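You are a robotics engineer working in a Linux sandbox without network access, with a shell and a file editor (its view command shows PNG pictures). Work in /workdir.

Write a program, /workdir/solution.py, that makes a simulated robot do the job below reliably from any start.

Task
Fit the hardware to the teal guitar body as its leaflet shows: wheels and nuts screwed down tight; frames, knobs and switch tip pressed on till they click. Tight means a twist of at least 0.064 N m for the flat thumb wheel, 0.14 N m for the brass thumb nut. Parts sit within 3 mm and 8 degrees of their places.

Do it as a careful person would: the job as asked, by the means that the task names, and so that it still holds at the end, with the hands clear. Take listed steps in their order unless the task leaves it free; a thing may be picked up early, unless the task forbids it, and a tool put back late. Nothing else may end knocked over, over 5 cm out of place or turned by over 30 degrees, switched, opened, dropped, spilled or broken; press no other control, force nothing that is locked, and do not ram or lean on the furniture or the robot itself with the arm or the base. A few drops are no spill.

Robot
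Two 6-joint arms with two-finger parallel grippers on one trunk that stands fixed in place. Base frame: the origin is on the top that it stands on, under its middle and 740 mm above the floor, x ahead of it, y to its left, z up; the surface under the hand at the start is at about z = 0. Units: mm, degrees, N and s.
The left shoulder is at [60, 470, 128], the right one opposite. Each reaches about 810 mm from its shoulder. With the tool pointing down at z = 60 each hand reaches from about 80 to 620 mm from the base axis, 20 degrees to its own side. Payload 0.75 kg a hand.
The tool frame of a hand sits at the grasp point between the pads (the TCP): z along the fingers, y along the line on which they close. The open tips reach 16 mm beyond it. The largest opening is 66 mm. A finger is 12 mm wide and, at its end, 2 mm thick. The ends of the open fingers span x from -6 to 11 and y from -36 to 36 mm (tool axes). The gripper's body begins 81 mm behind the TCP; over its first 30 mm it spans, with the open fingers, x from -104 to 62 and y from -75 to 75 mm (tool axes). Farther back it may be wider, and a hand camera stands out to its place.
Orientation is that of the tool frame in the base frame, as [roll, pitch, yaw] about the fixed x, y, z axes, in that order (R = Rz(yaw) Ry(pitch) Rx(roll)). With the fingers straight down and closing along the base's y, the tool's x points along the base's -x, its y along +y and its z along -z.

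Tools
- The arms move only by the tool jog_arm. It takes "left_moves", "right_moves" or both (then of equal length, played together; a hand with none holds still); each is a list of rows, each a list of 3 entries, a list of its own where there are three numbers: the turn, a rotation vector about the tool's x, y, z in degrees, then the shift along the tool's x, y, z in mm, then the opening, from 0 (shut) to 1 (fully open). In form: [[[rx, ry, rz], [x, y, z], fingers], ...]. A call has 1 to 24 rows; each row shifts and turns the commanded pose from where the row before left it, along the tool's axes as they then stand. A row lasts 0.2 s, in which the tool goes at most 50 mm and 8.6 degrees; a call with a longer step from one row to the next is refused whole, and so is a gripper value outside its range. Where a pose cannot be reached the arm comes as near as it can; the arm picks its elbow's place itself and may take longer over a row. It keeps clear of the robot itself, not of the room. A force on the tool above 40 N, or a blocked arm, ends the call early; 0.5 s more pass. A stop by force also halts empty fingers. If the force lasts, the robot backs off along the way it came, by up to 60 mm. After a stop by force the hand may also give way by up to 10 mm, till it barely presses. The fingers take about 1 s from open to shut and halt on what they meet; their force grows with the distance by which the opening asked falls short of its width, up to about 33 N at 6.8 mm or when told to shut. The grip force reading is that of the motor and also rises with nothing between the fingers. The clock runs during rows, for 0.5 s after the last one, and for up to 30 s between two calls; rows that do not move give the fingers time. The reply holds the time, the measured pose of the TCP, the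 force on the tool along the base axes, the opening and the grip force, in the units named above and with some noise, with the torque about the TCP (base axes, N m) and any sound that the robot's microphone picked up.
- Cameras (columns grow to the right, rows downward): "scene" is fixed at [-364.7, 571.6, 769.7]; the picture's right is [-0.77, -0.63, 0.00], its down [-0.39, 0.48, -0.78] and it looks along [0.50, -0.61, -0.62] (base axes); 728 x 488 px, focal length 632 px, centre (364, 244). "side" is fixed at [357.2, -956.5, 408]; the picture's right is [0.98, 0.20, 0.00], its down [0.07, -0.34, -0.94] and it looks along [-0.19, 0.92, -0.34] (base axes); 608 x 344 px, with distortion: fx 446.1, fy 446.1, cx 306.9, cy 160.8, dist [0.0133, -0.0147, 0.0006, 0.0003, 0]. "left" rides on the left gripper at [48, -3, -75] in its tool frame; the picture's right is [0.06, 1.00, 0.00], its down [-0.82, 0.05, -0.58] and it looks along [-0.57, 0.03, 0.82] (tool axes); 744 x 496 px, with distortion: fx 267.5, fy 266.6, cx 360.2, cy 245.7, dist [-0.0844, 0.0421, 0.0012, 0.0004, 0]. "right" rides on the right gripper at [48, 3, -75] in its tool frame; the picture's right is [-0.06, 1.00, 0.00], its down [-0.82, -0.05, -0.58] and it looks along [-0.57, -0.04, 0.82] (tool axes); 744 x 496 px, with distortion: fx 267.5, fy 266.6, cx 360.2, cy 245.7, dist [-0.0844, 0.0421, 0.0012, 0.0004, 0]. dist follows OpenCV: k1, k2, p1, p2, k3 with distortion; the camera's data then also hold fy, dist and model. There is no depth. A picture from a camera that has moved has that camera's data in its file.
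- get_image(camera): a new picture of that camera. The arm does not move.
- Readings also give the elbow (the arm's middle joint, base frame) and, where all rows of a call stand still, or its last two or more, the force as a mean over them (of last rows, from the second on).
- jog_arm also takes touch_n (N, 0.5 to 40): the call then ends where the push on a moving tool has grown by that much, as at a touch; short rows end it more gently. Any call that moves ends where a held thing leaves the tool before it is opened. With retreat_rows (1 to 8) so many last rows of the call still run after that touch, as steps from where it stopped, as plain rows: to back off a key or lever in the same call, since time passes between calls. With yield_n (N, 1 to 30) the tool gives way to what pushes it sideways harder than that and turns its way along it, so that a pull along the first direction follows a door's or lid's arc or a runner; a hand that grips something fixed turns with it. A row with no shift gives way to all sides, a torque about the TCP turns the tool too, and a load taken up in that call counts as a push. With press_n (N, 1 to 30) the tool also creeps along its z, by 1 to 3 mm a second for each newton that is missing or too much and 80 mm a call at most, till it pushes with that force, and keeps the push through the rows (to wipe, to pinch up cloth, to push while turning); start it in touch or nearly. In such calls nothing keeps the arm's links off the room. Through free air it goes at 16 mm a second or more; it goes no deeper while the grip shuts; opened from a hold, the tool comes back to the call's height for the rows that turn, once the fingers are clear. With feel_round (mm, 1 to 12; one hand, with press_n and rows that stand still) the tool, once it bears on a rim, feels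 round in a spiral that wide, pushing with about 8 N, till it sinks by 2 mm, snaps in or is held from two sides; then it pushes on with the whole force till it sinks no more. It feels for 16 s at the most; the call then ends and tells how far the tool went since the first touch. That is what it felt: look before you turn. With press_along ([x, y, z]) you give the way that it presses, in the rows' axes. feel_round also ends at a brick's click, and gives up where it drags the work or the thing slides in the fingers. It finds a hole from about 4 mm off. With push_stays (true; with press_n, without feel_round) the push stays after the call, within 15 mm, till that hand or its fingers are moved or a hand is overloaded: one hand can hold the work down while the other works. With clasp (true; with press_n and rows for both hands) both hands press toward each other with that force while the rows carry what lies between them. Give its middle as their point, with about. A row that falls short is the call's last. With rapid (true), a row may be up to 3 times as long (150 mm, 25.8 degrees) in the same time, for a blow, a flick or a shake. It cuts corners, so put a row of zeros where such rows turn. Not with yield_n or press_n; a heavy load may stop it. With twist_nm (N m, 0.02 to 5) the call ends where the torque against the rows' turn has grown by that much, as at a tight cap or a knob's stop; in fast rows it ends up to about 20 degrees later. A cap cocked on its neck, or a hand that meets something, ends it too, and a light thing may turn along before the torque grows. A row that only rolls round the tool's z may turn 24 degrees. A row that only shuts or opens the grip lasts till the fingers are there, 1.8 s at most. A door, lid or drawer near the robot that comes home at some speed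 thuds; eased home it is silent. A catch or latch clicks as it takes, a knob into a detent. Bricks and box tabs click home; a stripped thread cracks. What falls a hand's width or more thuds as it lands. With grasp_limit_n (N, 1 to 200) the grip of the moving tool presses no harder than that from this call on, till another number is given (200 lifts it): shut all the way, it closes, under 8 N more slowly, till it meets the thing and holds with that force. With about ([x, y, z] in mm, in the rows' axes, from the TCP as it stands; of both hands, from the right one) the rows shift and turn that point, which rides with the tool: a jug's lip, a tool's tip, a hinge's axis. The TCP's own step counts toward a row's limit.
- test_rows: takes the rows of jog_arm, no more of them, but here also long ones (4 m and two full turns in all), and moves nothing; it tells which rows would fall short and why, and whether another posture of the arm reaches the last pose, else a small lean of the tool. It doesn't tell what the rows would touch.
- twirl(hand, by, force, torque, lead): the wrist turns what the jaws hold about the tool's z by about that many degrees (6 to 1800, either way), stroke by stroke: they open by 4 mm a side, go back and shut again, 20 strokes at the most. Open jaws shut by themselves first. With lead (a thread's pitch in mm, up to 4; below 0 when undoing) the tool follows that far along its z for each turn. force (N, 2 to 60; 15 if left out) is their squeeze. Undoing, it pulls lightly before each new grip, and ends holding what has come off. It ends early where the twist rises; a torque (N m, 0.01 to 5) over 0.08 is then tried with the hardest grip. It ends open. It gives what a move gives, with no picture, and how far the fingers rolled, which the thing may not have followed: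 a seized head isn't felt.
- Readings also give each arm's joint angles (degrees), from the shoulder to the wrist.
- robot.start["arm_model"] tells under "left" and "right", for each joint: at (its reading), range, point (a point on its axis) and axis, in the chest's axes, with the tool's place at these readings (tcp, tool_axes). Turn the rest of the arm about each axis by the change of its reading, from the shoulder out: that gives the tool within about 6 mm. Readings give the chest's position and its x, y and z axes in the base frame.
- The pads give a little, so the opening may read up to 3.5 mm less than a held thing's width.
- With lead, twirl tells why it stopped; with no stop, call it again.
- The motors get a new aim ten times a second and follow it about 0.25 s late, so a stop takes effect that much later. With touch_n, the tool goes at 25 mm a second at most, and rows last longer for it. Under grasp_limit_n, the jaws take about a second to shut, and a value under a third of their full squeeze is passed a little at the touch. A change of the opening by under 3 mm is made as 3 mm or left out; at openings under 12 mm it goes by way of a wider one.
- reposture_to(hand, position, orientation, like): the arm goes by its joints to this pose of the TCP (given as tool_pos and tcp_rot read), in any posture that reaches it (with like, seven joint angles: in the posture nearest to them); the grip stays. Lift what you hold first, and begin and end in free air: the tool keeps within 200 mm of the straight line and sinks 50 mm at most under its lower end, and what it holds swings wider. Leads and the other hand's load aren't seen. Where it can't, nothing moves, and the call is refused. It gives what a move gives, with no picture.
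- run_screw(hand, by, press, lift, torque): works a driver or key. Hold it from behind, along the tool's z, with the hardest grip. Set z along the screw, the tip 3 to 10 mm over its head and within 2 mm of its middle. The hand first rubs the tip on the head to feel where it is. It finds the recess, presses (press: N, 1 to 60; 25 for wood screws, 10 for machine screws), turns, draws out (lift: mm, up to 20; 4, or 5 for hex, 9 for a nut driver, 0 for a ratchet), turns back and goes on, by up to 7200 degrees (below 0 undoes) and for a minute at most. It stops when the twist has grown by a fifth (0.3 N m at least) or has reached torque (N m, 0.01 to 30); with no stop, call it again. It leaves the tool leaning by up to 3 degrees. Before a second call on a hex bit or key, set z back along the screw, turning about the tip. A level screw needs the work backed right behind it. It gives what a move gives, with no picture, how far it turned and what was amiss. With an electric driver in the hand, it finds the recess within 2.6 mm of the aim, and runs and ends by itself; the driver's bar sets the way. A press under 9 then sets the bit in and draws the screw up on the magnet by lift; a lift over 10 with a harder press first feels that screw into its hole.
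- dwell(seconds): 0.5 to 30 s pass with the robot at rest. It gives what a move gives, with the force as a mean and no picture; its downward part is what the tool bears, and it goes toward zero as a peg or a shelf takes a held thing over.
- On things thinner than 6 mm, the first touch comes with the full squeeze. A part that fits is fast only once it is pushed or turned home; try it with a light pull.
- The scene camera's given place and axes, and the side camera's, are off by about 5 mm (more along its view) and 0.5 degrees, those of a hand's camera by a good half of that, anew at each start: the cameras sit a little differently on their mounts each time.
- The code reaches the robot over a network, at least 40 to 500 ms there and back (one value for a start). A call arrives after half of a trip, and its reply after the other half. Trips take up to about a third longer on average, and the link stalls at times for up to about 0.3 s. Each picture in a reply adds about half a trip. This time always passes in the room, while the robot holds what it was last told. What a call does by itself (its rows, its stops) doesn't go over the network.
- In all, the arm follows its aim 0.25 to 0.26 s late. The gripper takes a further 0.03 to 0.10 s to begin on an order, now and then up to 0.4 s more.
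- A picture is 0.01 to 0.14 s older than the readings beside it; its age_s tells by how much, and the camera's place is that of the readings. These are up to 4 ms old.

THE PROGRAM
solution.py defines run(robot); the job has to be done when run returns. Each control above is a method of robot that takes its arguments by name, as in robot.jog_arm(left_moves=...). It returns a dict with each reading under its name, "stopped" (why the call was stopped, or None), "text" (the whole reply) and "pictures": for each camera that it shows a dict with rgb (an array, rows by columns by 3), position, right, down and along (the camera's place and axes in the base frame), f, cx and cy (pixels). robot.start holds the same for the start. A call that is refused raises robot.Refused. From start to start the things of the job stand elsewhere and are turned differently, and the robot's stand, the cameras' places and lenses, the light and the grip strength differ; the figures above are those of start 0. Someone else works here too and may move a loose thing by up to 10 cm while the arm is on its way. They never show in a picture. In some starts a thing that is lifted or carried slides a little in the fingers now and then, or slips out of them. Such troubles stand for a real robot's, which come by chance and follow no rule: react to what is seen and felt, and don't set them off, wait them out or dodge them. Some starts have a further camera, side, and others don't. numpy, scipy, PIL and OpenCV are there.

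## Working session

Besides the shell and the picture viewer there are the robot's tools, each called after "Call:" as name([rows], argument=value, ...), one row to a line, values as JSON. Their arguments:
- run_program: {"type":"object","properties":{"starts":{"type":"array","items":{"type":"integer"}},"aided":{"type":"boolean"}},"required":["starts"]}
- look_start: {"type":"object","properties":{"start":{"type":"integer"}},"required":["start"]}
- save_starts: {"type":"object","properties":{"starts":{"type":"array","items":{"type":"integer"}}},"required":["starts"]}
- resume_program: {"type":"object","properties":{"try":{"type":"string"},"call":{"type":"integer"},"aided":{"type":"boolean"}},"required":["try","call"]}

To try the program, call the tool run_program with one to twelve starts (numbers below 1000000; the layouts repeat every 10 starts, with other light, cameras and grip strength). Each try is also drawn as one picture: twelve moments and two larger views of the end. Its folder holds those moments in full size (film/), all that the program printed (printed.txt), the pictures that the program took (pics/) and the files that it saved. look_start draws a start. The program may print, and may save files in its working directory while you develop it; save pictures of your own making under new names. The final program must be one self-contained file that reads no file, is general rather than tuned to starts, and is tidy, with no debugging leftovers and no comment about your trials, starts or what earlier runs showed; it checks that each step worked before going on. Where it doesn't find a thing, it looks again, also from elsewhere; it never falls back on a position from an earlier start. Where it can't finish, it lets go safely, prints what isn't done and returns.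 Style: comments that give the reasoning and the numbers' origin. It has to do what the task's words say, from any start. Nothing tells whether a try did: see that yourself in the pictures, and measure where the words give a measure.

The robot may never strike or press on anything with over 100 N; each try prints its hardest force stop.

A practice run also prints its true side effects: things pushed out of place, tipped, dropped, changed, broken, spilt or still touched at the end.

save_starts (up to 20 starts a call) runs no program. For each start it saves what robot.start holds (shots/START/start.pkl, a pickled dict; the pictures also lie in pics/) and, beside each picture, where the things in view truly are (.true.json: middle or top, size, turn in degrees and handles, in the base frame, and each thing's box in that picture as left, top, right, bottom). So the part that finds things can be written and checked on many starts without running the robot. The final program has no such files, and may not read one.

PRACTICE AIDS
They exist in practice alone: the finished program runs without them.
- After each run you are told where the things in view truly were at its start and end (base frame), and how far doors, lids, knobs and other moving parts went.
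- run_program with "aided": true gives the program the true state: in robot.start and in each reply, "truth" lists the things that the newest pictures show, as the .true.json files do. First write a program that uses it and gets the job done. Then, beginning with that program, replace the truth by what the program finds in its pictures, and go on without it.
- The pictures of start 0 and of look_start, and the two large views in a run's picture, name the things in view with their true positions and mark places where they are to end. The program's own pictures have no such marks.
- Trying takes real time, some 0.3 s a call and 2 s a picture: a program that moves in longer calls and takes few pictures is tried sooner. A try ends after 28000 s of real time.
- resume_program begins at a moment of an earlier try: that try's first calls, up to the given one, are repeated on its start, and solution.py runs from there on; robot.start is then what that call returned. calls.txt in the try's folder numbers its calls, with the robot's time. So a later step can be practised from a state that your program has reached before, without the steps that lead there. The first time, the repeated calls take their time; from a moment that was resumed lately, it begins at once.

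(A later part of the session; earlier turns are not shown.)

```bash
cd /workdir && cat src/4* src/5*
```

```text
# ---------------------------------------------------------------- pictures

# Straight edges of one finger (start and end; tool axes, y counted from the fingertip's face).
FINGER_EDGES = np.array([
    [(7.9, 0.0, 16.28), (-0.88, -0.05, 16.22)], [(-1.35, 0.08, 15.36), (-25.45, 6.71, -51.95)],
    [(8.64, 1.61, 17.22), (18.67, 25.1, -34.39)], [(9.71, 7.21, -42.16), (6.06, 3.48, -18.22)],
    [(10.55, 6.88, -42.96), (17.04, 7.93, -49.88)], [(9.11, 8.28, -54.92), (-5.6, 7.38, -55.4)],
    [(25.19, 14.99, -43.3), (25.47, 20.58, -43.11)]])
# Two rings of points that together cover a finger as its camera sees it.
FINGER_COVER = [
    [(8, 0, 16.3), (8.5, 1.9, 16.3), (18.7, 25.1, -34.4), (25.2, 23, -43.2), (26, 30, -44),
     (30, 30, -54), (22, 34, -66), (-20, 30, -76), (-34, 9, -76), (-25.5, 6.7, -52), (-1.1, 0, 16.2)],
    [(25.2, 8, -43.2), (25.4, 26, -43.2), (22, 26, -60), (22, 8, -60)]]
EDGE_MIN = 0.015   # wood grain and shadow rims stay below this contrast per pixel


def lookup(image, uv):
    """An image's values at any array of (column, row) positions."""
    flat = np.asarray(uv, np.float32).reshape(-1, 2)
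    rows = -(-len(flat) // 1024)    # remap wants a 2-D array of moderate size
    grid = np.zeros((max(rows, 1) * 1024, 2), np.float32)
    grid[:len(flat)] = flat
    values = cv2.remap(image, grid.reshape(-1, 1024, 2), None, cv2.INTER_LINEAR,
                       borderMode=cv2.BORDER_REPLICATE)
    return values.reshape(-1, *image.shape[2:])[:len(flat)].reshape(uv.shape[:-1] + image.shape[2:])


class Picture:
    """A camera picture with the pose from which it was taken."""

    def __init__(self, data, camera=None):
        self.lens = data
        u, _, v = np.linalg.svd(np.array([data["right"], data["down"], data["along"]]).T)
        self.told = pose(u @ v, data["position"])
        self.camera = self.told if camera is None else camera
        rgb = data["rgb"].astype(np.float32)
        self.fine = cv2.GaussianBlur(rgb, (0, 0), 0.7)
        self.soft = cv2.GaussianBlur(rgb, (0, 0), 3.0)
        # The slope that the sensor's grain alone makes, which in the dark would pass for edges.
        self.grain = 2.5 * np.median(np.abs(self.fine - cv2.GaussianBlur(self.fine, (0, 0), 1.2)).mean(2))
        self.free = np.zeros(rgb.shape[:2], np.float32)
        self.free[4:-4, 4:-4] = 1
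        self._field = self._rays = None

    def project(self, points):
        """Pixels of points given in the camera's axes."""
        lens = self.lens
        x, y = (points[..., i] / np.maximum(points[..., 2], 1e-3) for i in (0, 1))
        k1, k2, p1, p2, k3 = lens.get("dist", np.zeros(5))
        r = np.minimum(x * x + y * y, 9.0)
        s = 1 + r * (k1 + r * (k2 + r * k3))
        u = x * s + 2 * p1 * x * y + p2 * (r + 2 * x * x)
        v = y * s + p1 * (r + 2 * y * y) + 2 * p2 * x * y
        return np.stack([lens["f"] * u + lens["cx"], lens.get("fy", lens["f"]) * v + lens["cy"]],
                        -1).clip(-5000, 5000)

    def pixels(self, points):
        return self.project(apply(inv(self.camera), points))

    def shows(self, uv):
        return lookup(self.free, uv) > 0.99

    def mask_fingers(self, mount, width):
        for ring in FINGER_COVER:
            ring = np.array(ring) + (0, width / 2, 0)
            ring = np.vstack([np.linspace(a, b, 6) for a, b in zip(ring, np.roll(ring, -1, 0))])
            for side in (-1, 1):
                points = apply(inv(mount), ring * (1, side, 1))
                points[:, 2] = np.maximum(points[:, 2], norm(points[:, :2], axis=1) / 2.5)
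                polygon = [self.project(points).round().astype(np.int32)]
                cv2.fillPoly(self.free, polygon, 0)
                cv2.polylines(self.free, polygon, True, 0, 6)

    def across(self, points, directions):
        """Pixels of edge points (camera axes), and the picture's directions across the edges."""
        uv = self.project(points)
        t = self.project(points + 0.2 * directions) - uv
        t /= norm(t, axis=1)[:, None] + 1e-9
        return uv, np.c_[t[:, 1], -t[:, 0]]

    def find_edges(self, uv, normals, reach):
        """Distance along each normal to the likeliest edge within reach, and its contrast.

        Contrast is what the fine picture's slope has over the soft one's: that keeps the
        sharp rims of things and drops the rims of shadows.  It is taken relative to the
        brightness, as black parts often lie in the hand's own shadow.
        """
        steps = np.arange(-reach - 1.5, reach + 1.51, 0.5)
        line = uv[:, None] + steps[None, :, None] * normals[:, None]
        aside = np.c_[-normals[:, 1], normals[:, 0]][:, None]
        fine = sum(lookup(self.fine, line + k * aside) for k in (-1, 0, 1)) / 3
        soft = lookup(self.soft, line)
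        slope, soft_slope = (norm(a[:, 4:] - a[:, :-4], axis=2) / 2 for a in (fine, soft))
        contrast = (slope - soft_slope - self.grain) / (np.minimum(soft[:, 2:-2].mean(2), 70) + 12)
        before, here, after = slope[:, :-2], slope[:, 1:-1], slope[:, 2:]
        contrast = np.maximum(contrast[:, 1:-1], 0) * ((here >= before) & (here >= after))
        steps = steps[3:-3]
        merit = contrast / (contrast + 0.08) * np.exp(-0.5 * (steps / (0.8 * reach)) ** 2)
        best = np.arange(len(uv)), merit.argmax(1)
        peak = 0.25 * (before - after)[best] / np.minimum((before - 2 * here + after)[best], -1e-6)
        return steps[best[1]] + peak.clip(-0.5, 0.5), contrast[best]

    def edge_field(self):
        """Edge contrast with doubled direction angle, so that crossing edges cancel."""
        if self._field is None:
            terms = []
            for image in (self.fine, self.soft):
                gx, gy = (cv2.Sobel(image, -1, *d, scale=1 / 8) for d in ((1, 0), (0, 1)))
                terms.append([cv2.transform(a, np.ones((1, 3))) for a in (gx * gx, gy * gy, gx * gy)])
            (xx, yy, xy), (soft_xx, soft_yy, _) = terms
            contrast = np.maximum(np.sqrt(xx + yy) - np.sqrt(soft_xx + soft_yy) - self.grain, 0)
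            contrast /= np.minimum(self.soft.mean(2), 70) + 12
            weight = contrast / (contrast + 0.06) / (xx + yy + 1e-6) * self.free
            self._field = np.dstack([(xx - yy) * weight, 2 * xy * weight])
        return self._field

    def edge_rays(self):
        """For each pixel on an edge: the rays to its two ends (camera axes), and its strength."""
        if self._rays is None:
            field = self.edge_field()
            strength, angle = norm(field, axis=2), np.arctan2(field[..., 1], field[..., 0]) / 2
            slopes = [(3000 * strength * f(angle)).astype(np.int16) for f in (np.cos, np.sin)]
            at = np.nonzero(cv2.Canny(*slopes, 950, 1300, L2gradient=True))
            half = 0.5 * np.c_[-np.sin(angle[at]), np.cos(angle[at])]
            uv = np.stack([np.c_[at[1], at[0]] + side * half for side in (-1, 1)], 1)
            lens = self.lens
            matrix = np.array([[lens["f"], 0, lens["cx"]], [0, lens["fy"], lens["cy"]], [0, 0, 1]])
            rays = cv2.undistortPoints(uv.reshape(-1, 1, 2), matrix, np.array(lens["dist"], float))
            self._rays = np.dstack([rays.reshape(-1, 2, 2), np.ones((len(uv), 2))]), strength[at]
        return self._rays


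Fit = namedtuple("Fit", "pose support count information")


def visible_edges(picture, shape, T, others=()):
    """The shape's edge points (its own axes) that the picture can show, with their directions.

    others are (shape, pose) of things that may stand in the way.
    """
    eye = picture.camera[:3, 3]
    points, directions = shape.contour(apply(inv(T), eye))
    seen = apply(inv(picture.camera) @ T, points)
    keep = (seen[:, 2] > 15) & picture.shows(picture.project(seen))
    points, directions = points[keep], directions[keep]
    for other, place in others:
        keep = ~other.hides(apply(inv(place) @ T, points), apply(inv(place), eye), 1.2)
        points, directions = points[keep], directions[keep]
    return points, directions


def fit(pictures, shape, start, spread, others=(), reaches=(4, 3, 2, 1.5), pivot=None, prior=None):
    """Move a shape from the pose start till its edges lie on the edges in the pictures.

    spread is the doubt (3 shifts, 3 turns) in the pose prior, in the axes of pivot.  Support
    is the share of the shape's visible edge points that found an edge within a pixel.
    """
    prior = start if prior is None else prior
    pivot = prior if pivot is None else pivot
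    T, weights = start, 1 / np.asarray(spread, float) ** 2
    for reach in reaches:
        jacobians, misses, trusts = [np.zeros((0, 6))], [np.zeros(0)], [np.zeros(0)]
        for picture in pictures:
            points, directions = visible_edges(picture, shape, T, others)
            to_camera = inv(picture.camera) @ T
            seen = apply(to_camera, points)
            uv, normals = picture.across(seen, directions @ to_camera[:3, :3].T)
            miss, contrast = picture.find_edges(uv, normals, reach)
            axes = (inv(picture.camera) @ pivot)[:3, :3].T
            rate = np.stack([((picture.project(seen + 0.01 * a) - uv) * normals).sum(1)
                             for a in axes], 1) / 0.01
            jacobians.append(np.c_[rate, np.cross(apply(inv(pivot) @ T, points), rate)])
            misses.append(miss)
            trusts.append((contrast > EDGE_MIN) * contrast / (contrast + 0.04))
        J, miss, trust = np.vstack(jacobians), np.concatenate(misses), np.concatenate(trusts)
        moved, step = to_vector(inv(pivot) @ T @ inv(prior) @ pivot), np.zeros(6)
        for _ in range(4):
            # Neighbouring points err alike, so each counts as good to 1 px only.
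            w = trust / (1 + ((miss - J @ step) / (0.35 * reach)) ** 2)
            information = J.T @ (w[:, None] * J)
            step = np.linalg.solve(information + np.diag(weights), J.T @ (w * miss) - weights * moved)
        T = pivot @ from_vector(step) @ inv(pivot) @ T
    hits = (trust > 0) & (np.abs(miss - J @ step) < 1.0)
    return Fit(T, hits.sum() / max(len(hits), 1), len(hits), information)


def grid(*ranges):
    """All combinations of steps, from (half width, step) for each axis."""
    axes = [np.arange(-int(half / step), int(half / step) + 1) * step for half, step in ranges]
    return np.stack(np.meshgrid(*axes, indexing="ij"), -1).reshape(-1, len(axes))


def search(pictures, shape, poses, offsets, blur=1.0, keep=3):
    """The best distinct placements among the poses shifted by the offsets (base axes)."""
    fields = [cv2.GaussianBlur(picture.edge_field(), (0, 0), blur) for picture in pictures]
    found = []
    for T in poses:
        score = np.zeros(len(offsets))
        for picture, field in zip(pictures, fields):
            points, directions = shape.contour(apply(inv(T), picture.camera[:3, 3]))
            every = max(1, len(points) // 70)
            to_camera = inv(picture.camera) @ T
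            seen = apply(to_camera, points[::every])
            _, n = picture.across(seen, directions[::every] @ to_camera[:3, :3].T)
            uv = picture.project(seen[None] + (offsets @ picture.camera[:3, :3])[:, None])
            wanted = np.c_[n[:, 0] ** 2 - n[:, 1] ** 2, 2 * n[:, 0] * n[:, 1]]
            score += (lookup(field, uv) * wanted).sum(2).mean(1)
        for _ in range(keep):
            best = score.argmax()
            found.append((score[best], shift(*offsets[best]) @ T))
            score[norm(offsets - offsets[best], axis=1) < 3] = -1
    chosen = []
    for _, T in sorted(found, key=lambda f: -f[0]):
        steps = [to_vector(inv(other) @ T) for other in chosen]
        if all(norm(s[:3]) > 2.5 or norm(s[3:]) > 8 * DEG for s in steps):
            chosen.append(T)
        if len(chosen) == keep:
            break
    return chosen


class Fingers:
    """Both fingers' edges, as a shape in the tool's axes."""

    def __init__(self, width):
        lines = [(np.linspace(0.15, 0.85, n)[:, None] * (b - a) + a + (0, width / 2, 0),
                  np.tile((b - a) / norm(b - a), (n, 1)))
                 for (a, b), n in zip(FINGER_EDGES, (8, 24, 18, 6, 5, 6, 5))]
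        self.lines = [np.vstack([a, a * (1, -1, 1)]) for a in map(np.vstack, zip(*lines))]

    def contour(self, eye):
        return self.lines


def find_mount(data, told, width):
    """The camera's true pose on its hand, from where the open fingers show in a picture."""
    picture, fingers = Picture(data, told), Fingers(width)
    spread = [2.5] * 3 + [0.25 * DEG] * 3
    fits = [fit([picture], fingers, T, spread, reaches=(6, 4, 3, 2, 1.5), prior=np.eye(4),
                pivot=shift(*told[:3, 3]))
            for T in search([picture], fingers, [np.eye(4)], grid(*[(7, 0.7)] * 3), blur=2.0)]
    best = max(fits, key=lambda f: f.support)
    return inv(best.pose) @ told, best.support


def search_body(picture):
    """Rough poses of the body: its outline has teal on the inside and none outside."""
    red, green, blue = cv2.split(picture.soft)
    teal = ((np.minimum(green, blue + 0.15 * green) - red) / (green + 15) / 0.25).clip(0, 1)
    teal = cv2.GaussianBlur((teal - 0.4) * picture.free, (0, 0), 2)
    floor = np.c_[grid((480, 4), (480, 4)), np.full(241 * 241, BODY_HEIGHT)] + (330, 0, 0)
    seen = apply(inv(picture.camera), floor)
    plan = (lookup(teal, picture.project(seen)) * (seen[:, 2] > 30)).reshape(241, 241)
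    found = []
    for yaw in np.arange(-40, 41, 2.5) * DEG:
        ring = apply(turn(2, yaw), body_outline(6.0)[0])[:, 1::-1] / 4 + 70
        inside = cv2.fillPoly(np.zeros((141, 141), np.float32), [ring.round().astype(np.int32)], 1)
        pattern = 2 * inside - cv2.dilate(inside, np.ones((13, 13)))
        score = cv2.filter2D(plan.astype(np.float32), -1, pattern, borderType=cv2.BORDER_CONSTANT)
        found.append((score.max(), standing(*floor[score.argmax()], yaw)))
    return max(found, key=lambda f: f[0])[1]


# ---------------------------------------------------------------- arms

# Link lengths and joint ranges are those of robot.start["arm_model"].  The first joint's range
# is narrower: test_rows reports the robot's own body in the way beyond 76 degrees.
UPPER_ARM, ELBOW_OFFSET, FOREARM, HAND = 300.0, 59.55, 300.0, 199.7
JOINT_AXES = (2, 1, 1, 0, 1, 0)
JOINT_RANGES = np.array([(-76, -104, 14, -175, 5, -175), (76, 70, 178, 175, 126, 175)]) * DEG
LINKS = [np.eye(4), np.eye(4), shift(ELBOW_OFFSET, 0, UPPER_ARM) @ turn(1, -np.pi / 2),
         shift(FOREARM), np.eye(4), np.eye(4)]
FLANGE = shift(HAND) @ turn(1, np.pi / 2)
# Friction lets each joint trail its aim by about this much (measured by turning back).
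FRICTION = np.array([0.25, 0.5, 0.45, 0.15, 0.2, 0.2]) * DEG
# Motor torque for each radian that a joint trails its aim, in N mm (from the force readings).
STIFFNESS = np.array([43, 265, 227, 10.4, 37, 10.4]) * 1000
FULL_OPENING = 66.0
PAD = np.array([3.0, 0.0, 12.2])   # the middle of the fingertips' gripping faces, in tool axes
SAG = 2.0                          # a hand that is shaken loose settles this far below its aim


class Trouble(Exception):
    """A step did not work; the message says what was seen or felt."""


def between(A, B, count):
    """Poses on the straight way from A to B, without A."""
    spin = to_vector(inv(A) @ B)[3:]
    return [pose((A @ from_vector(np.r_[0, 0, 0, s * spin]))[:3, :3],
                 A[:3, 3] + s * (B[:3, 3] - A[:3, 3])) for s in np.arange(1, count + 1) / count]


class Arm:
    """One arm with its camera.

    The motors' readings are off from the true angles by offsets, which the Survey finds.
    Poses that go in and out of this class are true ones.  q holds the angles as read, and
    aim the angles of the commanded pose, which no reading tells and which is kept track of.
    """

    def __init__(self, robot, side):
        self.robot, self.side = robot, side
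        start = robot.start
        self.shoulder = np.add(start["arm_model"][side]["point"][1], start["chest position"])
        self.offsets = np.zeros(6)
        self.opening, self.sounds = FULL_OPENING, []
        self.take_readings(robot.dwell(seconds=0.5))
        self.aim = self.q
        self.mount = self.told_mount = inv(self.tool) @ Picture(self.snap()).told

    def frames(self, q):
        """The frames of the six joints, then the tool's."""
        frames = [shift(*self.shoulder)]
        for link, axis, angle in zip(LINKS, JOINT_AXES, q):
            frames.append(frames[-1] @ link @ turn(axis, angle))
        return frames[1:] + [frames[-1] @ FLANGE]

    def forward(self, q):
        return self.frames(q)[-1]

    def inverse(self, T):
        """Joint angles with the elbow up, for a pose or an array of poses.

        Beyond its reach the arm is stretched toward the pose, with the elbow out of its range.
        """
        x, y, z, tool = (T[..., :3, i] for i in range(4))
        wrist = tool - HAND * z - self.shoulder
        upper, bend = np.hypot(UPPER_ARM, ELBOW_OFFSET), np.arctan2(ELBOW_OFFSET, UPPER_ARM)
        d = np.clip(norm(wrist, axis=-1), 10, upper + FOREARM - 1e-6)
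        at_shoulder = np.arccos((upper ** 2 + d ** 2 - FOREARM ** 2) / (2 * upper * d))
        at_elbow = np.arccos((upper ** 2 + FOREARM ** 2 - d ** 2) / (2 * upper * FOREARM))
        q1 = np.arctan2(wrist[..., 1], wrist[..., 0])
        q2 = np.arctan2(norm(wrist[..., :2], axis=-1), wrist[..., 2]) - at_shoulder - bend
        q3 = np.pi - at_elbow + bend
        dip = q2 + q3 - np.pi / 2
        ahead = np.stack([np.cos(q1) * np.cos(dip), np.sin(q1) * np.cos(dip), -np.sin(dip)], -1)
        aside = np.stack([-np.sin(q1), np.cos(q1), 0 * q1], -1)
        under = np.cross(aside, ahead)
        return np.stack([q1, q2, q3, np.arctan2((aside * z).sum(-1), (under * z).sum(-1)),
                         np.arccos((ahead * z).sum(-1).clip(-1, 1)),
                         np.arctan2((ahead * y).sum(-1), -(ahead * x).sum(-1))], -1)

    def angles(self, T):
        """The readings at which the tool is truly at T."""
        return self.inverse(T) - self.offsets

    def reaches(self, T, margin=1 * DEG):
        q = self.angles(T)
        return np.all((q > JOINT_RANGES[0] + margin) & (q < JOINT_RANGES[1] - margin), axis=-1)

    @property
    def tool(self):
        return self.forward(self.q + self.offsets)

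    def take_readings(self, reply):
        read = {key[len(self.side) + 1:]: value for key, value in reply.items()
                if key.startswith(self.side + "_")}
        rotation = Rotation.from_euler("xyz", read["tcp_rot"], degrees=True).as_matrix()
        self.q = self.inverse(pose(rotation, read["tool_pos"]))
        self.width = read["width"]
        self.force = np.array(read.get("mean force", read["force"]))
        self.twist = -np.dot(read["moment"], rotation[:, 2])
        self.stopped = reply["stopped"]
        self.sounds += [str(reply["heard"])] if reply.get("heard") else []

    def rows(self, aims):
        """Rows that take the commanded pose from the first of these angles through the others."""
        poses = [self.forward(aim) for aim in aims]
        steps = [to_vector(inv(A) @ B) for A, B in zip(poses, poses[1:])]
        return [[list(s[3:] / DEG), list(s[:3]), self.opening / FULL_OPENING] for s in steps]

    def send(self, rows, aim, **options):
        """One call, which ends at aim unless it is stopped; a stop that was not asked for raises."""
        try:
            reply = self.robot.jog_arm(**{self.side + "_moves": rows}, **options)
        except self.robot.Refused as refusal:
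            raise Trouble(f"a move was refused ({refusal})") from None
        self.take_readings(reply)
        self.aim = self.q if self.stopped else aim
        if self.stopped and (set(options) <= {"about"} or "left the tool" in self.stopped):
            raise Trouble(self.stopped.split(";")[0])
        if "out of reach" in reply["text"]:
            self.reset()
            raise Trouble("the arm cannot get there")

    def reset(self):
        """Command the pose that the arm has, when it is no longer known what is commanded."""
        T = self.forward(self.q)
        orientation = Rotation.from_matrix(T[:3, :3]).as_euler("xyz", degrees=True)
        before = self.tool   #D
        try:
            self.take_readings(self.robot.reposture_to(
                hand=self.side, position=list(T[:3, 3]), orientation=list(orientation),
                like=list(np.insert(self.q / DEG, 2, 0))))
        except self.robot.Refused:
            self.send(self.rows([self.aim] * 9), self.aim, yield_n=1)
        note('reset', self.miss(before), self.force)   #D
        self.aim = self.q

    def split(self, a, b, pace):
        """Even steps from the angles a to b, of at most pace mm and 7.5 degrees at the tool."""
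        rows = np.array([row[:2] for row in self.rows(np.linspace(a, b, 2 + int(np.abs(b - a).max() * 6)))])
        count = len(rows) * (norm(rows, axis=2) / (7.5, pace)).max()
        return list(np.linspace(a, b, int(count) + 2)[1:])

    def play(self, aims, rest=1, pace=42.0):
        steps = [self.aim]
        for aim in aims:
            steps += self.split(steps[-1], aim, pace)
        steps += steps[-1:] * rest
        for first in range(0, len(steps) - 1, 24):
            piece = steps[first:first + 25]
            self.send(self.rows(piece), piece[-1])

    def follow(self, poses, touching=False, pace=42.0):
        """Go through the poses, with all joints turning evenly from one to the next.

        A joint that turns back stands still till its aim has crossed the friction, so the
        aim is put ahead of it; only by a part for small turns, or the arm hunts to and fro.
        """
        aims, q, lead = [], self.q, self.aim - self.q
        for goal in map(self.angles, poses):
            lead = np.clip(lead + 2 * (goal - q), -FRICTION, FRICTION)
            aims.append(goal + lead)
            q = goal
        self.play(aims, pace=pace)
        if not touching:
            # In free air no joint trails by more than its friction, which corrects the record.
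            resting = np.clip(self.aim - self.q, -FRICTION, FRICTION)
            self.aim = self.q + np.where(np.abs(lead) < FRICTION, resting, lead)

    def line(self, T, pace=20.0, start=None):
        start = self.tool if start is None else start
        return between(start, T, int(norm(T[:3, 3] - start[:3, 3]) / pace) + 1)

    def move(self, T, pace=20.0, touching=False):
        self.follow(self.line(T, pace), touching)

    def miss(self, T):
        """Where the fingertips are, from where they would be at T (base axes)."""
        return apply(self.tool, PAD) - apply(T, PAD)

    def ease(self, T, heights=(14, 7, 0), tolerance=1.3, run_up=16):
        """Come down to T in steps.

        A joint at rest breaks loose with a jump of 0.2 to 0.4 degrees, so nudging to and fro
        is no use.  Steps in one direction keep the joints sliding, each makes up for the
        last one's miss, and a poor landing is tried again from above.
        """
        for height in heights:
            self.move(shift(z=height) @ T)
            if self.miss(T)[2] > height + 3 and self.force[2] > 8:
                raise Trouble("the hand met something on its way down")
        for slack in (0, 0.3, 0.6):
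            if norm(self.miss(T)) < tolerance + slack:
                break
            self.follow([shift(z=run_up * h) @ T for h in (0.5, 1, 1, 0.67, 0.33, 0)])

    def levers(self, T):
        """How the fingertips move for a turn of each joint (one row for each)."""
        frames = np.array(self.frames(self.inverse(T)))
        return np.cross(frames[range(6), :3, JOINT_AXES], apply(T, PAD) - frames[:6, :3, 3])

    def push(self, T, force):
        """Bear straight down with this force on what holds the fingertips at about T.

        The joints are unequally soft, so a pose commanded straight below would also push
        sideways, hard enough to slide the guitar.  Here each joint gets just its own share.
        """
        lead = -force * self.levers(T)[:, 2] / STIFFNESS
        self.play([self.angles(shift(z=SAG) @ T) + lead + np.clip(lead, -FRICTION, FRICTION)], rest=3, pace=6)

    def relax(self):
        """Aim at where the arm is, so that it neither pushes nor springs when the fingers open."""
        self.play([self.angles(shift(z=SAG) @ self.tool)], pace=10)

    def lower(self, T, depth):
        """Sink along the vertical through T, to depth below it or till the hand bears on something.

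        Returns how far below T it got.  A step is so short that it makes 9 N if it is blocked.
        """
        levers = self.levers(T)
        step = np.clip(9 / norm(inv(levers.T @ (levers / STIFFNESS[:, None]))[:, 2]), 2.5, 7)
        sunk = -self.miss(T)[2]
        while sunk < depth:
            before = sunk
            self.move(shift(z=-sunk - step) @ T, touching=True)
            # Friction can swallow a push, so it is raised till the reading shows that it bears.
            for force in (7, 10, 13):
                if -self.miss(T)[2] > before + step / 2 or (force > 7 and self.force[2] > 6.5):
                    break
                self.push(self.tool, force)
            sunk = -self.miss(T)[2]
            note('    lower %.1f' % step, self.miss(T), self.force)   #D
            if sunk < before + 1.2:
                break
            if sunk > 2:
                T = shift(*self.miss(T)[:2]) @ T
        return sunk

    def feel(self):
        """Rub a held part round on the rim that it rests on, so that it finds the hole."""
        self.send(self.rows([self.aim] * 11), self.aim, press_n=5, feel_round=3,
                  press_along=list(-self.tool[2, :3]))
        if not self.stopped:    # a search that runs out leaves the command a centimetre off
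            self.reset()

    def roll(self, angle, x, **options):
        """Turn about the line along the fingers that lies at this tool x; False if stopped."""
        count = int(abs(angle) / (24 * DEG)) + 1
        rows = [[[0, 0, step / DEG], [0, 0, 0], self.opening / FULL_OPENING]
                for step in [angle / count] * count + [0]]
        aim = self.inverse(self.forward(self.aim) @ shift(x) @ turn(2, angle) @ shift(-x))
        self.send(rows, aim, about=[x, 0, 0], **options)
        return not self.stopped

    def set_fingers(self, opening):
        self.opening = float(np.clip(opening, 0, FULL_OPENING))
        self.play([], rest=2 + int(abs(self.opening - self.width) / 12))

    def allows(self, T):
        """Whether the arm can come down to T, and a little farther, without meeting the robot itself."""
        over = shift(z=30) @ T
        way = [self.aim, *np.linspace(self.angles(shift(z=20) @ self.tool), self.angles(over), 12),
               self.angles(shift(z=-5) @ T)]
        return "robot's" not in self.robot.test_rows(**{self.side + "_moves": self.rows(way)})["text"]

    def snap(self):
        return self.robot.get_image(camera=self.side)["pictures"][self.side]

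    def look(self):
        picture = Picture(self.snap())
        picture.arm, picture.q = self, self.inverse(picture.told @ inv(self.told_mount))
        self.locate(picture)
        picture.mask_fingers(self.mount, self.width)
        return picture

    def locate(self, picture):
        picture.tool = self.forward(picture.q + self.offsets)
        picture.camera = picture.tool @ self.mount


class Survey:
    """The body's pose and both arms' joint offsets, from all pictures of the body so far."""

    # Doubts before any picture: the body lies level on its mat; the readings are some degrees off.
    BODY_DOUBT = [100, 100, 1.0, 0.05 * DEG, 0.05 * DEG, 1]
    OFFSET_DOUBT = [1.5 * DEG] * 6
    # What constant offsets leave unexplained in a picture's pose.
    SCATTER = np.diag(np.square([0.3] * 3 + [0.1 * DEG] * 3))

    def __init__(self, arms, body):
        self.arms, self.body, self.sights = arms, body, []

    def add(self, arm, picture, found):
        """Take in a fit of the body, made with the body as its pivot."""
        weight = inv(inv(found.information + 1e-6 * np.eye(6)) + self.SCATTER)
        self.sights.append((arm, picture.q, arm.mount @ inv(picture.camera) @ found.pose, weight))
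        for _ in range(2):
            self.improve()

    def improve(self):
        level = standing(*self.body[:2, 3], BODY_HEIGHT, heading(self.body))
        normal = np.diag(1 / np.r_[self.BODY_DOUBT, self.OFFSET_DOUBT * len(self.arms)] ** 2)
        gradient = normal @ np.concatenate([to_vector(inv(level) @ self.body)]
                                           + [arm.offsets for arm in self.arms])
        to_body = inv(self.body)
        for arm, q, seen, weight in self.sights:
            frames = to_body @ np.array(arm.frames(q + arm.offsets))
            axes, first = frames[range(6), :3, JOINT_AXES], 6 + 6 * self.arms.index(arm)
            J = np.zeros((6, len(normal)))
            J[:, :6] = -np.eye(6)
            J[:, first:first + 6] = np.c_[np.cross(frames[:6, :3, 3], axes), axes].T
            normal += J.T @ weight @ J
            gradient += J.T @ weight @ to_vector(frames[6] @ seen)
        step = -np.linalg.solve(normal, gradient).reshape(-1, 6)
        self.body = self.body @ from_vector(step[0])
        for arm, change in zip(self.arms, step[1:]):
            arm.offsets = arm.offsets + change
```

```bash
cd /workdir && cat src/6*
```

```text
# ---------------------------------------------------------------- room for the hand

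def block(*ranges, step=20):
    axes = [np.linspace(a, b, int((b - a) / step) + 2) for a, b in ranges]
    return np.stack(np.meshgrid(*axes), -1).reshape(-1, 3)


# Behind the fingers (tool axes): their rail, the camera, the housing opposite it, the wrist.
HAND_POINTS = np.vstack([block((-45, 62), (-75, 75), (-111, -81)), block((36, 62), (-15, 15), (-81, -68)),
                         block((-104, -45), (-25, 25), (-111, -84)),
                         block((-125, -45), (-25, 25), (-160, -111), step=28),
                         block((-35, 35), (-35, 35), (-235, -111), step=40)])


def finger_points(opening):
    """The fingers are wedges that widen all round from a tip of 9 by 2 mm."""
    return np.array([(x, side * (opening / 2 + y), 16.2 - s)
                     for s in (0, 4, 9, 15, 22, 30, 40, 52, 66, 82)
                     for x in np.linspace(-1 - 0.36 * s, 8 + 0.2 * s, 3)
                     for y in (0.1 * s, min(1.9 + 0.457 * s, 34)) for side in (-1, 1)])


def corner_points(shape):
    return np.vstack([rim[0] for solid in shape.solids for rim in (solid.top, solid.foot)])


def underside(kind, T):
    return apply(T, corner_points(kind.shape))[:, 2].min()


def middle(kind, T):
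    return apply(T, (0, 0, kind.height / 2))


def columns(shape, T):
    """Height and plan outline of each of a shape's solids."""
    solids = [apply(T, np.vstack([solid.top[0], solid.foot[0]])) for solid in shape.solids]
    return [(p[:, 2].max(), cv2.convexHull(p[:, :2].astype(np.float32))[:, 0]) for p in solids]


class Terrain:
    """A height map of all that the hand has to stay above.

    Nothing on the bench overhangs, so from a pose that is clear the way straight up is too.
    """

    CELL, CORNER, SIZE = 2.0, np.array([-300, -900]), (600, 900)

    def __init__(self, columns):
        heights = np.zeros(self.SIZE, np.float32)
        for height, outline in sorted(columns, key=lambda column: column[0]):
            cv2.fillPoly(heights, [self.cells(np.asarray(outline))[:, ::-1].copy()], float(height))
        # Things are grown by 2 mm for the fingers, which the camera guides, and by 10 mm for the rest.
        self.heights, self.near, self.wide = heights, self.grown(heights, 2), self.grown(heights, 10)

    def grown(self, heights, radius):
        n = 2 * int(radius / self.CELL) + 1
        return cv2.dilate(heights, cv2.getStructuringElement(cv2.MORPH_ELLIPSE, (n, n)))

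    def cells(self, points):
        cells = np.round((points[..., :2] - self.CORNER) / self.CELL).astype(np.int32)
        return cells.clip(0, np.array(self.SIZE, np.int32) - 1)

    def at(self, heights, points):
        cells = self.cells(np.asarray(points))
        return heights[cells[..., 0], cells[..., 1]]

    def offers(self, floor):
        """A map of where there is something to lie on at this height, give or take 10 mm sideways."""
        return self.grown((np.abs(self.heights - floor) < 2.5).astype(np.uint8), 10) > 0

    def room(self, heights, poses, points):
        """For each of an array of poses, the least height of its points over a map."""
        placed = points @ poses[:, :3, :3].transpose(0, 2, 1) + poses[:, None, :3, 3]
        return (placed[..., 2] - self.at(heights, placed)).min(1)


def raised(poses, heights):
    poses = poses.copy()
    poses[..., 2, 3] += heights
    return poses


def strain(arm, tools, rise=0):
    """How ill each of an array of poses suits the arm; infinite if it, or rise above it, is out of reach.

    Small steps are coarse with the elbow stretched or the wrist straight, and with the elbow
    folded the hand is close to the arm's own foot.
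    """
    q = arm.angles(raised(tools, rise)) / DEG
    cost = ((55 - q[:, 2]).clip(0) / 22) ** 2 + ((35 - q[:, 4]).clip(0) / 15) ** 2
    cost += ((q[:, 2] - 135).clip(0) / 15) ** 2
    cost += (q[:, 5] / 400) ** 2 + ((np.abs(q[:, 0]) - 68).clip(0) / 6) ** 2
    reached = arm.reaches(tools, 3 * DEG) & arm.reaches(raised(tools, rise), 3 * DEG)
    return np.where(reached, cost, np.inf)


def effort(arm, terrain, kind, tools, opening, rise):
    """The cost of working at each of an array of tool poses, and how far to stay above it.

    A slanting hand sees less well from where its camera is, and a crowded one may touch things.
    The fingertips keep 2.5 mm over what a part lies on, as they sink a little on shutting and
    would bear in its stead; a thin part leaves less room for that.
    """
    clearance = min(2.5, (kind.height - 2.5) / 2.6)
    cost, lift = np.full(len(tools), np.inf), np.zeros(len(tools))
    some = (tools[:, 2, 2] < -np.cos(58 * DEG)) & (np.abs(tools[:, 2, 1]) < np.sin(37 * DEG))
    cost[some] = strain(arm, tools[some], rise)
    some = np.isfinite(cost)
    T, fingers = tools[some], finger_points(opening)
    lift[some] = (clearance - terrain.room(terrain.near, T, fingers)).clip(0)
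    crowding = (-1.5 - terrain.room(terrain.wide, T, fingers)).clip(0, 8)
    headroom = terrain.room(terrain.wide, T, HAND_POINTS) + lift[some]
    slant, roll = np.arccos((-T[:, 2, 2]).clip(-1, 1)) / DEG, np.arcsin(T[:, 2, 1]) / DEG
    cost[some] += ((slant / 25) ** 2 + (roll / 10) ** 2 + (-T[:, 2, 0]).clip(0)
                   + lift[some] / 10 + (lift[some] - MOST_LIFT).clip(0) ** 2 + crowding / 8
                   + ((20 - headroom).clip(0) / 12) ** 2 + np.where(headroom < 6, np.inf, 0))
    return cost, lift


@lru_cache(None)
def grips(kind):
    """Tool poses in a part's axes: jaws across its width, at all slants about the closing line."""
    sides = (1, -1) if kind.spins == 1 else (1,)
    return np.array([shift(z=kind.grip) @ turn(2, side * np.pi / 2) @ turn(1, pitch * DEG)
                     @ DOWN @ shift(*-PAD)
                     for side in sides for pitch in range(-180, 180, 5)])


# By how much the jaws are wider than a part: to take it, to let it go, and at the least.
OPEN_GAP, RELEASE_GAP, SHUT_GAP = 14, 9, 3
PICK_RISE = 40      # from this far above its grip the camera finds a part
MOST_LIFT = 3.5     # any higher than its grip, the pads would hardly cover a part
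Holds = namedtuple("Holds", "cost part tool lift")
# A part that lies at start is taken at the tool pose pick, with the jaws open to opening and a
# width of span between them.  purpose is "fit", "regrip" or "shove"; it is put down at goal.
Transfer = namedtuple("Transfer", "cost arm start pick opening span goal purpose")


def holds(arm, terrain, kind, T, gap=OPEN_GAP, rise=PICK_RISE):
    """The ways to hold a part that lies at T: a row for each grip, a column for each of its spins."""
    parts = spun(kind, T)
    tools = parts[None] @ grips(kind)[:, None]
    cost, lift = effort(arm, terrain, kind, tools.reshape(-1, 4, 4), kind.width + gap, rise)
    cost[lift > MOST_LIFT] = np.inf
    return Holds(cost.reshape(len(tools), -1), parts, tools, lift.reshape(len(tools), -1))


def transfer(kind, picks, places, purpose):
    """The best arm and grip, from each arm's holds where the part is and where it is to be."""
    totals = {arm: picks[arm].cost.min(1) + places[arm].cost.min(1) for arm in picks}
    arm = min(totals, key=lambda arm: totals[arm].min())
    here, there, grip = picks[arm], places[arm], totals[arm].argmin()
    i, j = here.cost[grip].argmin(), there.cost[grip].argmin()
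    pick = shift(z=max(here.lift[grip, i], there.lift[grip, j])) @ here.tool[grip, i]
    return Transfer(totals[arm][grip], arm, here.part[i], pick,
                    min(kind.width + OPEN_GAP, FULL_OPENING), kind.width, there.part[j], purpose)


def spun(kind, T):
    """The pose T turned in every way that leaves the part the same."""
    return np.array([T @ turn(2, 2 * np.pi * i / kind.spins) for i in range(kind.spins)])


def lying(kind):
    return shift(z=kind.width / 2) @ turn(0, np.pi / 2) @ shift(z=-kind.height / 2)


def free_spots(terrain, kind):
    """Poses on the bare bench in which a part may be put down for a new grip."""
    yaws = np.arange(0, 2 * np.pi / kind.spins, 30 * DEG)
    rests = [turn(2, yaw) for yaw in yaws]
    if kind.spins == ROUND and kind.height > kind.width / 2:
        rests += [turn(2, yaw) @ lying(kind) for yaw in np.arange(12) * 30 * DEG]
    spots = np.array([shift(x + 330, y) @ rest for x, y in grid((180, 60), (420, 60)) for rest in rests])
    return spots[terrain.room(terrain.wide, spots, corner_points(kind.shape) * 1.3) > -3]


def plan(arms, terrain, kind, start, goal, rise, upright):
    """The next transfer of a part toward its goal: straight there, or to a spot for a new grip.

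    upright asks for the fingers to point straight down at the goal.
    """
    def each(T, *options):
        return {arm: holds(arm, terrain, kind, T, *options) for arm in arms}

    picks, places = each(start), each(goal, SHUT_GAP, rise)
    for there in places.values():
        there.cost[upright & (there.tool[..., 2, 2] > -0.999)] = np.inf
    stages = None
    for _ in range(30):
        best = transfer(kind, picks, places, "fit")
        if best.cost > DETOUR + 1 and any(np.isfinite(here.cost).any() for here in picks.values()):
            if stages is None:
                stages = [(spot, each(spot)) for spot in free_spots(terrain, kind)]
            for spot, stops in stages:
                first, second = transfer(kind, picks, stops, "regrip"), transfer(kind, stops, places, "fit")
                # A spot from which it does not go on is still better than none: the next may do.
                total = first.cost + min(second.cost, 40 + norm(spot[:2, 3] - goal[:2, 3]) / 20) + DETOUR
                best = min(best, first._replace(cost=total), key=lambda option: option.cost)
        if not np.isfinite(best.cost) or best.arm.allows(best.pick):
            return best
        # The robot itself is in the way, so all holds within 12 degrees of this one are dropped.
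        here = picks[best.arm]
        here.cost[(here.tool[..., :3, :3] * best.pick[:3, :3]).sum((2, 3)) > 1 + 2 * np.cos(12 * DEG)] = np.inf
    return best._replace(cost=np.inf)


def pinches(kind, T):
    """Rough grips on a part, askew or off its middle: their cost, tool poses, opening and span."""
    z = max(apply(T, (0, 0, kind.grip))[2], middle(kind, T)[2])
    pieces = [kind.shape] + [Shape([bar]) for bar in kind.shape.solids if kind is CREAM_FRAME]
    slants = np.array([turn(2, flip) @ turn(1, pitch * DEG) @ DOWN @ shift(*-PAD)
                       for flip in (0, np.pi) for pitch in range(-55, 56, 5)])
    for piece in pieces:
        centre, size, angle = cv2.minAreaRect(apply(T, corner_points(piece))[:, :2].astype(np.float32))
        for yaw, (length, span) in ((angle, size), (angle + 90, size[::-1])):
            # The pads hold up to some 40 degrees askew; a finger is 14 mm wide where it meets a part.
            for askew in np.array([0, -18, 18, -27, 27, -35, 35]) * DEG:
                opening = span / np.cos(askew) + 14 * abs(np.tan(askew)) + RELEASE_GAP
                for along in (0, -0.25, 0.25) if length > 60 else (0,):
                    if opening <= FULL_OPENING:
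                        at = standing(*centre, z, yaw * DEG) @ shift(along * length) @ turn(2, askew)
                        yield 8 * askew ** 2 + 4 * abs(along), at @ slants, opening, span


def plan_shove(arms, terrain, kind, start):
    """For a part that no proper grip fits: pinch it and draw it across the bench to a better spot."""
    options = []
    for price, tools, opening, span in pinches(kind, start):
        for arm in arms:
            cost, lift = effort(arm, terrain, kind, tools, opening, PICK_RISE)
            options += [Transfer(price + cost[i], arm, start, raised(tools[i], lift[i]), opening, span, None, "shove")
                        for i in np.nonzero(np.isfinite(cost) & (lift < MOST_LIFT))[0]]
    rims, spots = corner_points(kind.shape), []
    for step in grid((140, 20), (140, 20), (0, 1)):
        way = np.array([shift(*s * step) @ start for s in np.linspace(0.15, 1, 18)])
        if (30 < norm(step) < 150 and terrain.room(terrain.near, way, rims).min() > -3
                and terrain.room(terrain.wide, way[-1:], rims)[0] > -3):
            ease = min(holds(arm, terrain, kind, way[-1]).cost.min() for arm in arms)
            spots.append((min(ease, 60 - step[0] / 10) + norm(step) / 50, step))
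    for option in sorted(options, key=lambda option: option.cost)[:300:5]:
        for _, step in sorted(spots, key=lambda spot: spot[0]):
            way = np.array([shift(*s * step) @ option.pick for s in np.linspace(0, 1, 12)])
            cost, lift = effort(option.arm, terrain, kind, way, option.opening, PICK_RISE)
            if np.isfinite(cost).all() and lift.max() < MOST_LIFT:
                if option.arm.allows(option.pick):
                    return option._replace(goal=shift(*step) @ start)
                break
    raise Trouble("it lies where no hand can take it")


DETOUR = 3.0                    # the cost of putting a part down and taking it up again
TRAVEL_HEIGHT = 90              # 20 mm over the tallest of the guitar's hardware
SIGHT = np.array([-0.33, 0, 0.944])   # tool axes; toward the part of the picture that the fingers leave free


def viewpoint(arm, terrain, point, distance, yaw, pitch=0.0):
    """A tool pose from which the camera sees the point, as near as may be to a yaw and pitch."""
    turns = grid((180 * DEG, 15 * DEG), (40 * DEG, 10 * DEG))
    tools = np.array([turn(2, yaw + a) @ turn(1, pitch + b) @ DOWN for a, b in turns])
    tools[:, :3, 3] = point - tools[:, :3, :3] @ (arm.mount[:3, 3] + distance * SIGHT)
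    cost = strain(arm, tools) / 4 + ((turns / (40 * DEG, 20 * DEG)) ** 2).sum(1)
    room = terrain.room(terrain.wide, tools, np.vstack([HAND_POINTS, finger_points(arm.opening)]))
    cost[room < 25] = np.inf
    for i in np.argsort(cost)[:12]:
        if np.isfinite(cost[i]) and arm.allows(tools[i]):
            return tools[i]
    return None


def parking(arm):
    """Out of the other hand's way and clear of the work, near to where the hands start."""
    return standing(300, 380 * np.sign(arm.shoulder[1]), 220) @ DOWN


def travel(arm, terrain, T, load=np.zeros((0, 3))):
    """Go up, swing over and come down at T.  load has the points of a held part, in tool axes."""
    points = np.vstack([finger_points(arm.opening), load])

    def overhead(P):
        lack = max(TRAVEL_HEIGHT - apply(P, np.vstack([points, HAND_POINTS]))[:, 2].min(), 0)
        options = raised(np.array([P] * 11), np.linspace(lack, 0, 11))
        return options[np.argmax(np.r_[arm.reaches(options[:-1], 6 * DEG), True])]

    up, over = overhead(arm.tool), overhead(T)
    middle = arm.forward((arm.inverse(up) + arm.inverse(over)) / 2)
    for stops in ([], [shift(z=40) @ middle], [shift(z=90) @ middle], [parking(arm)]):
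        q = arm.inverse(np.array([up] + stops + [over]))
        way = np.array([arm.forward(p) for a, b in zip(q, q[1:]) for p in np.linspace(a, b, 30)])
        room = np.minimum(terrain.room(terrain.wide, way, points), terrain.room(terrain.wide, way, HAND_POINTS))
        if room.min() > min(12, room[0] - 1, room[-1] - 1) and all(arm.reaches(P) for P in stops):
            arm.follow(arm.line(up, 30) + stops + [over] + arm.line(T, 30, over))
            return
    raise Trouble("the hand has no clear way")
```

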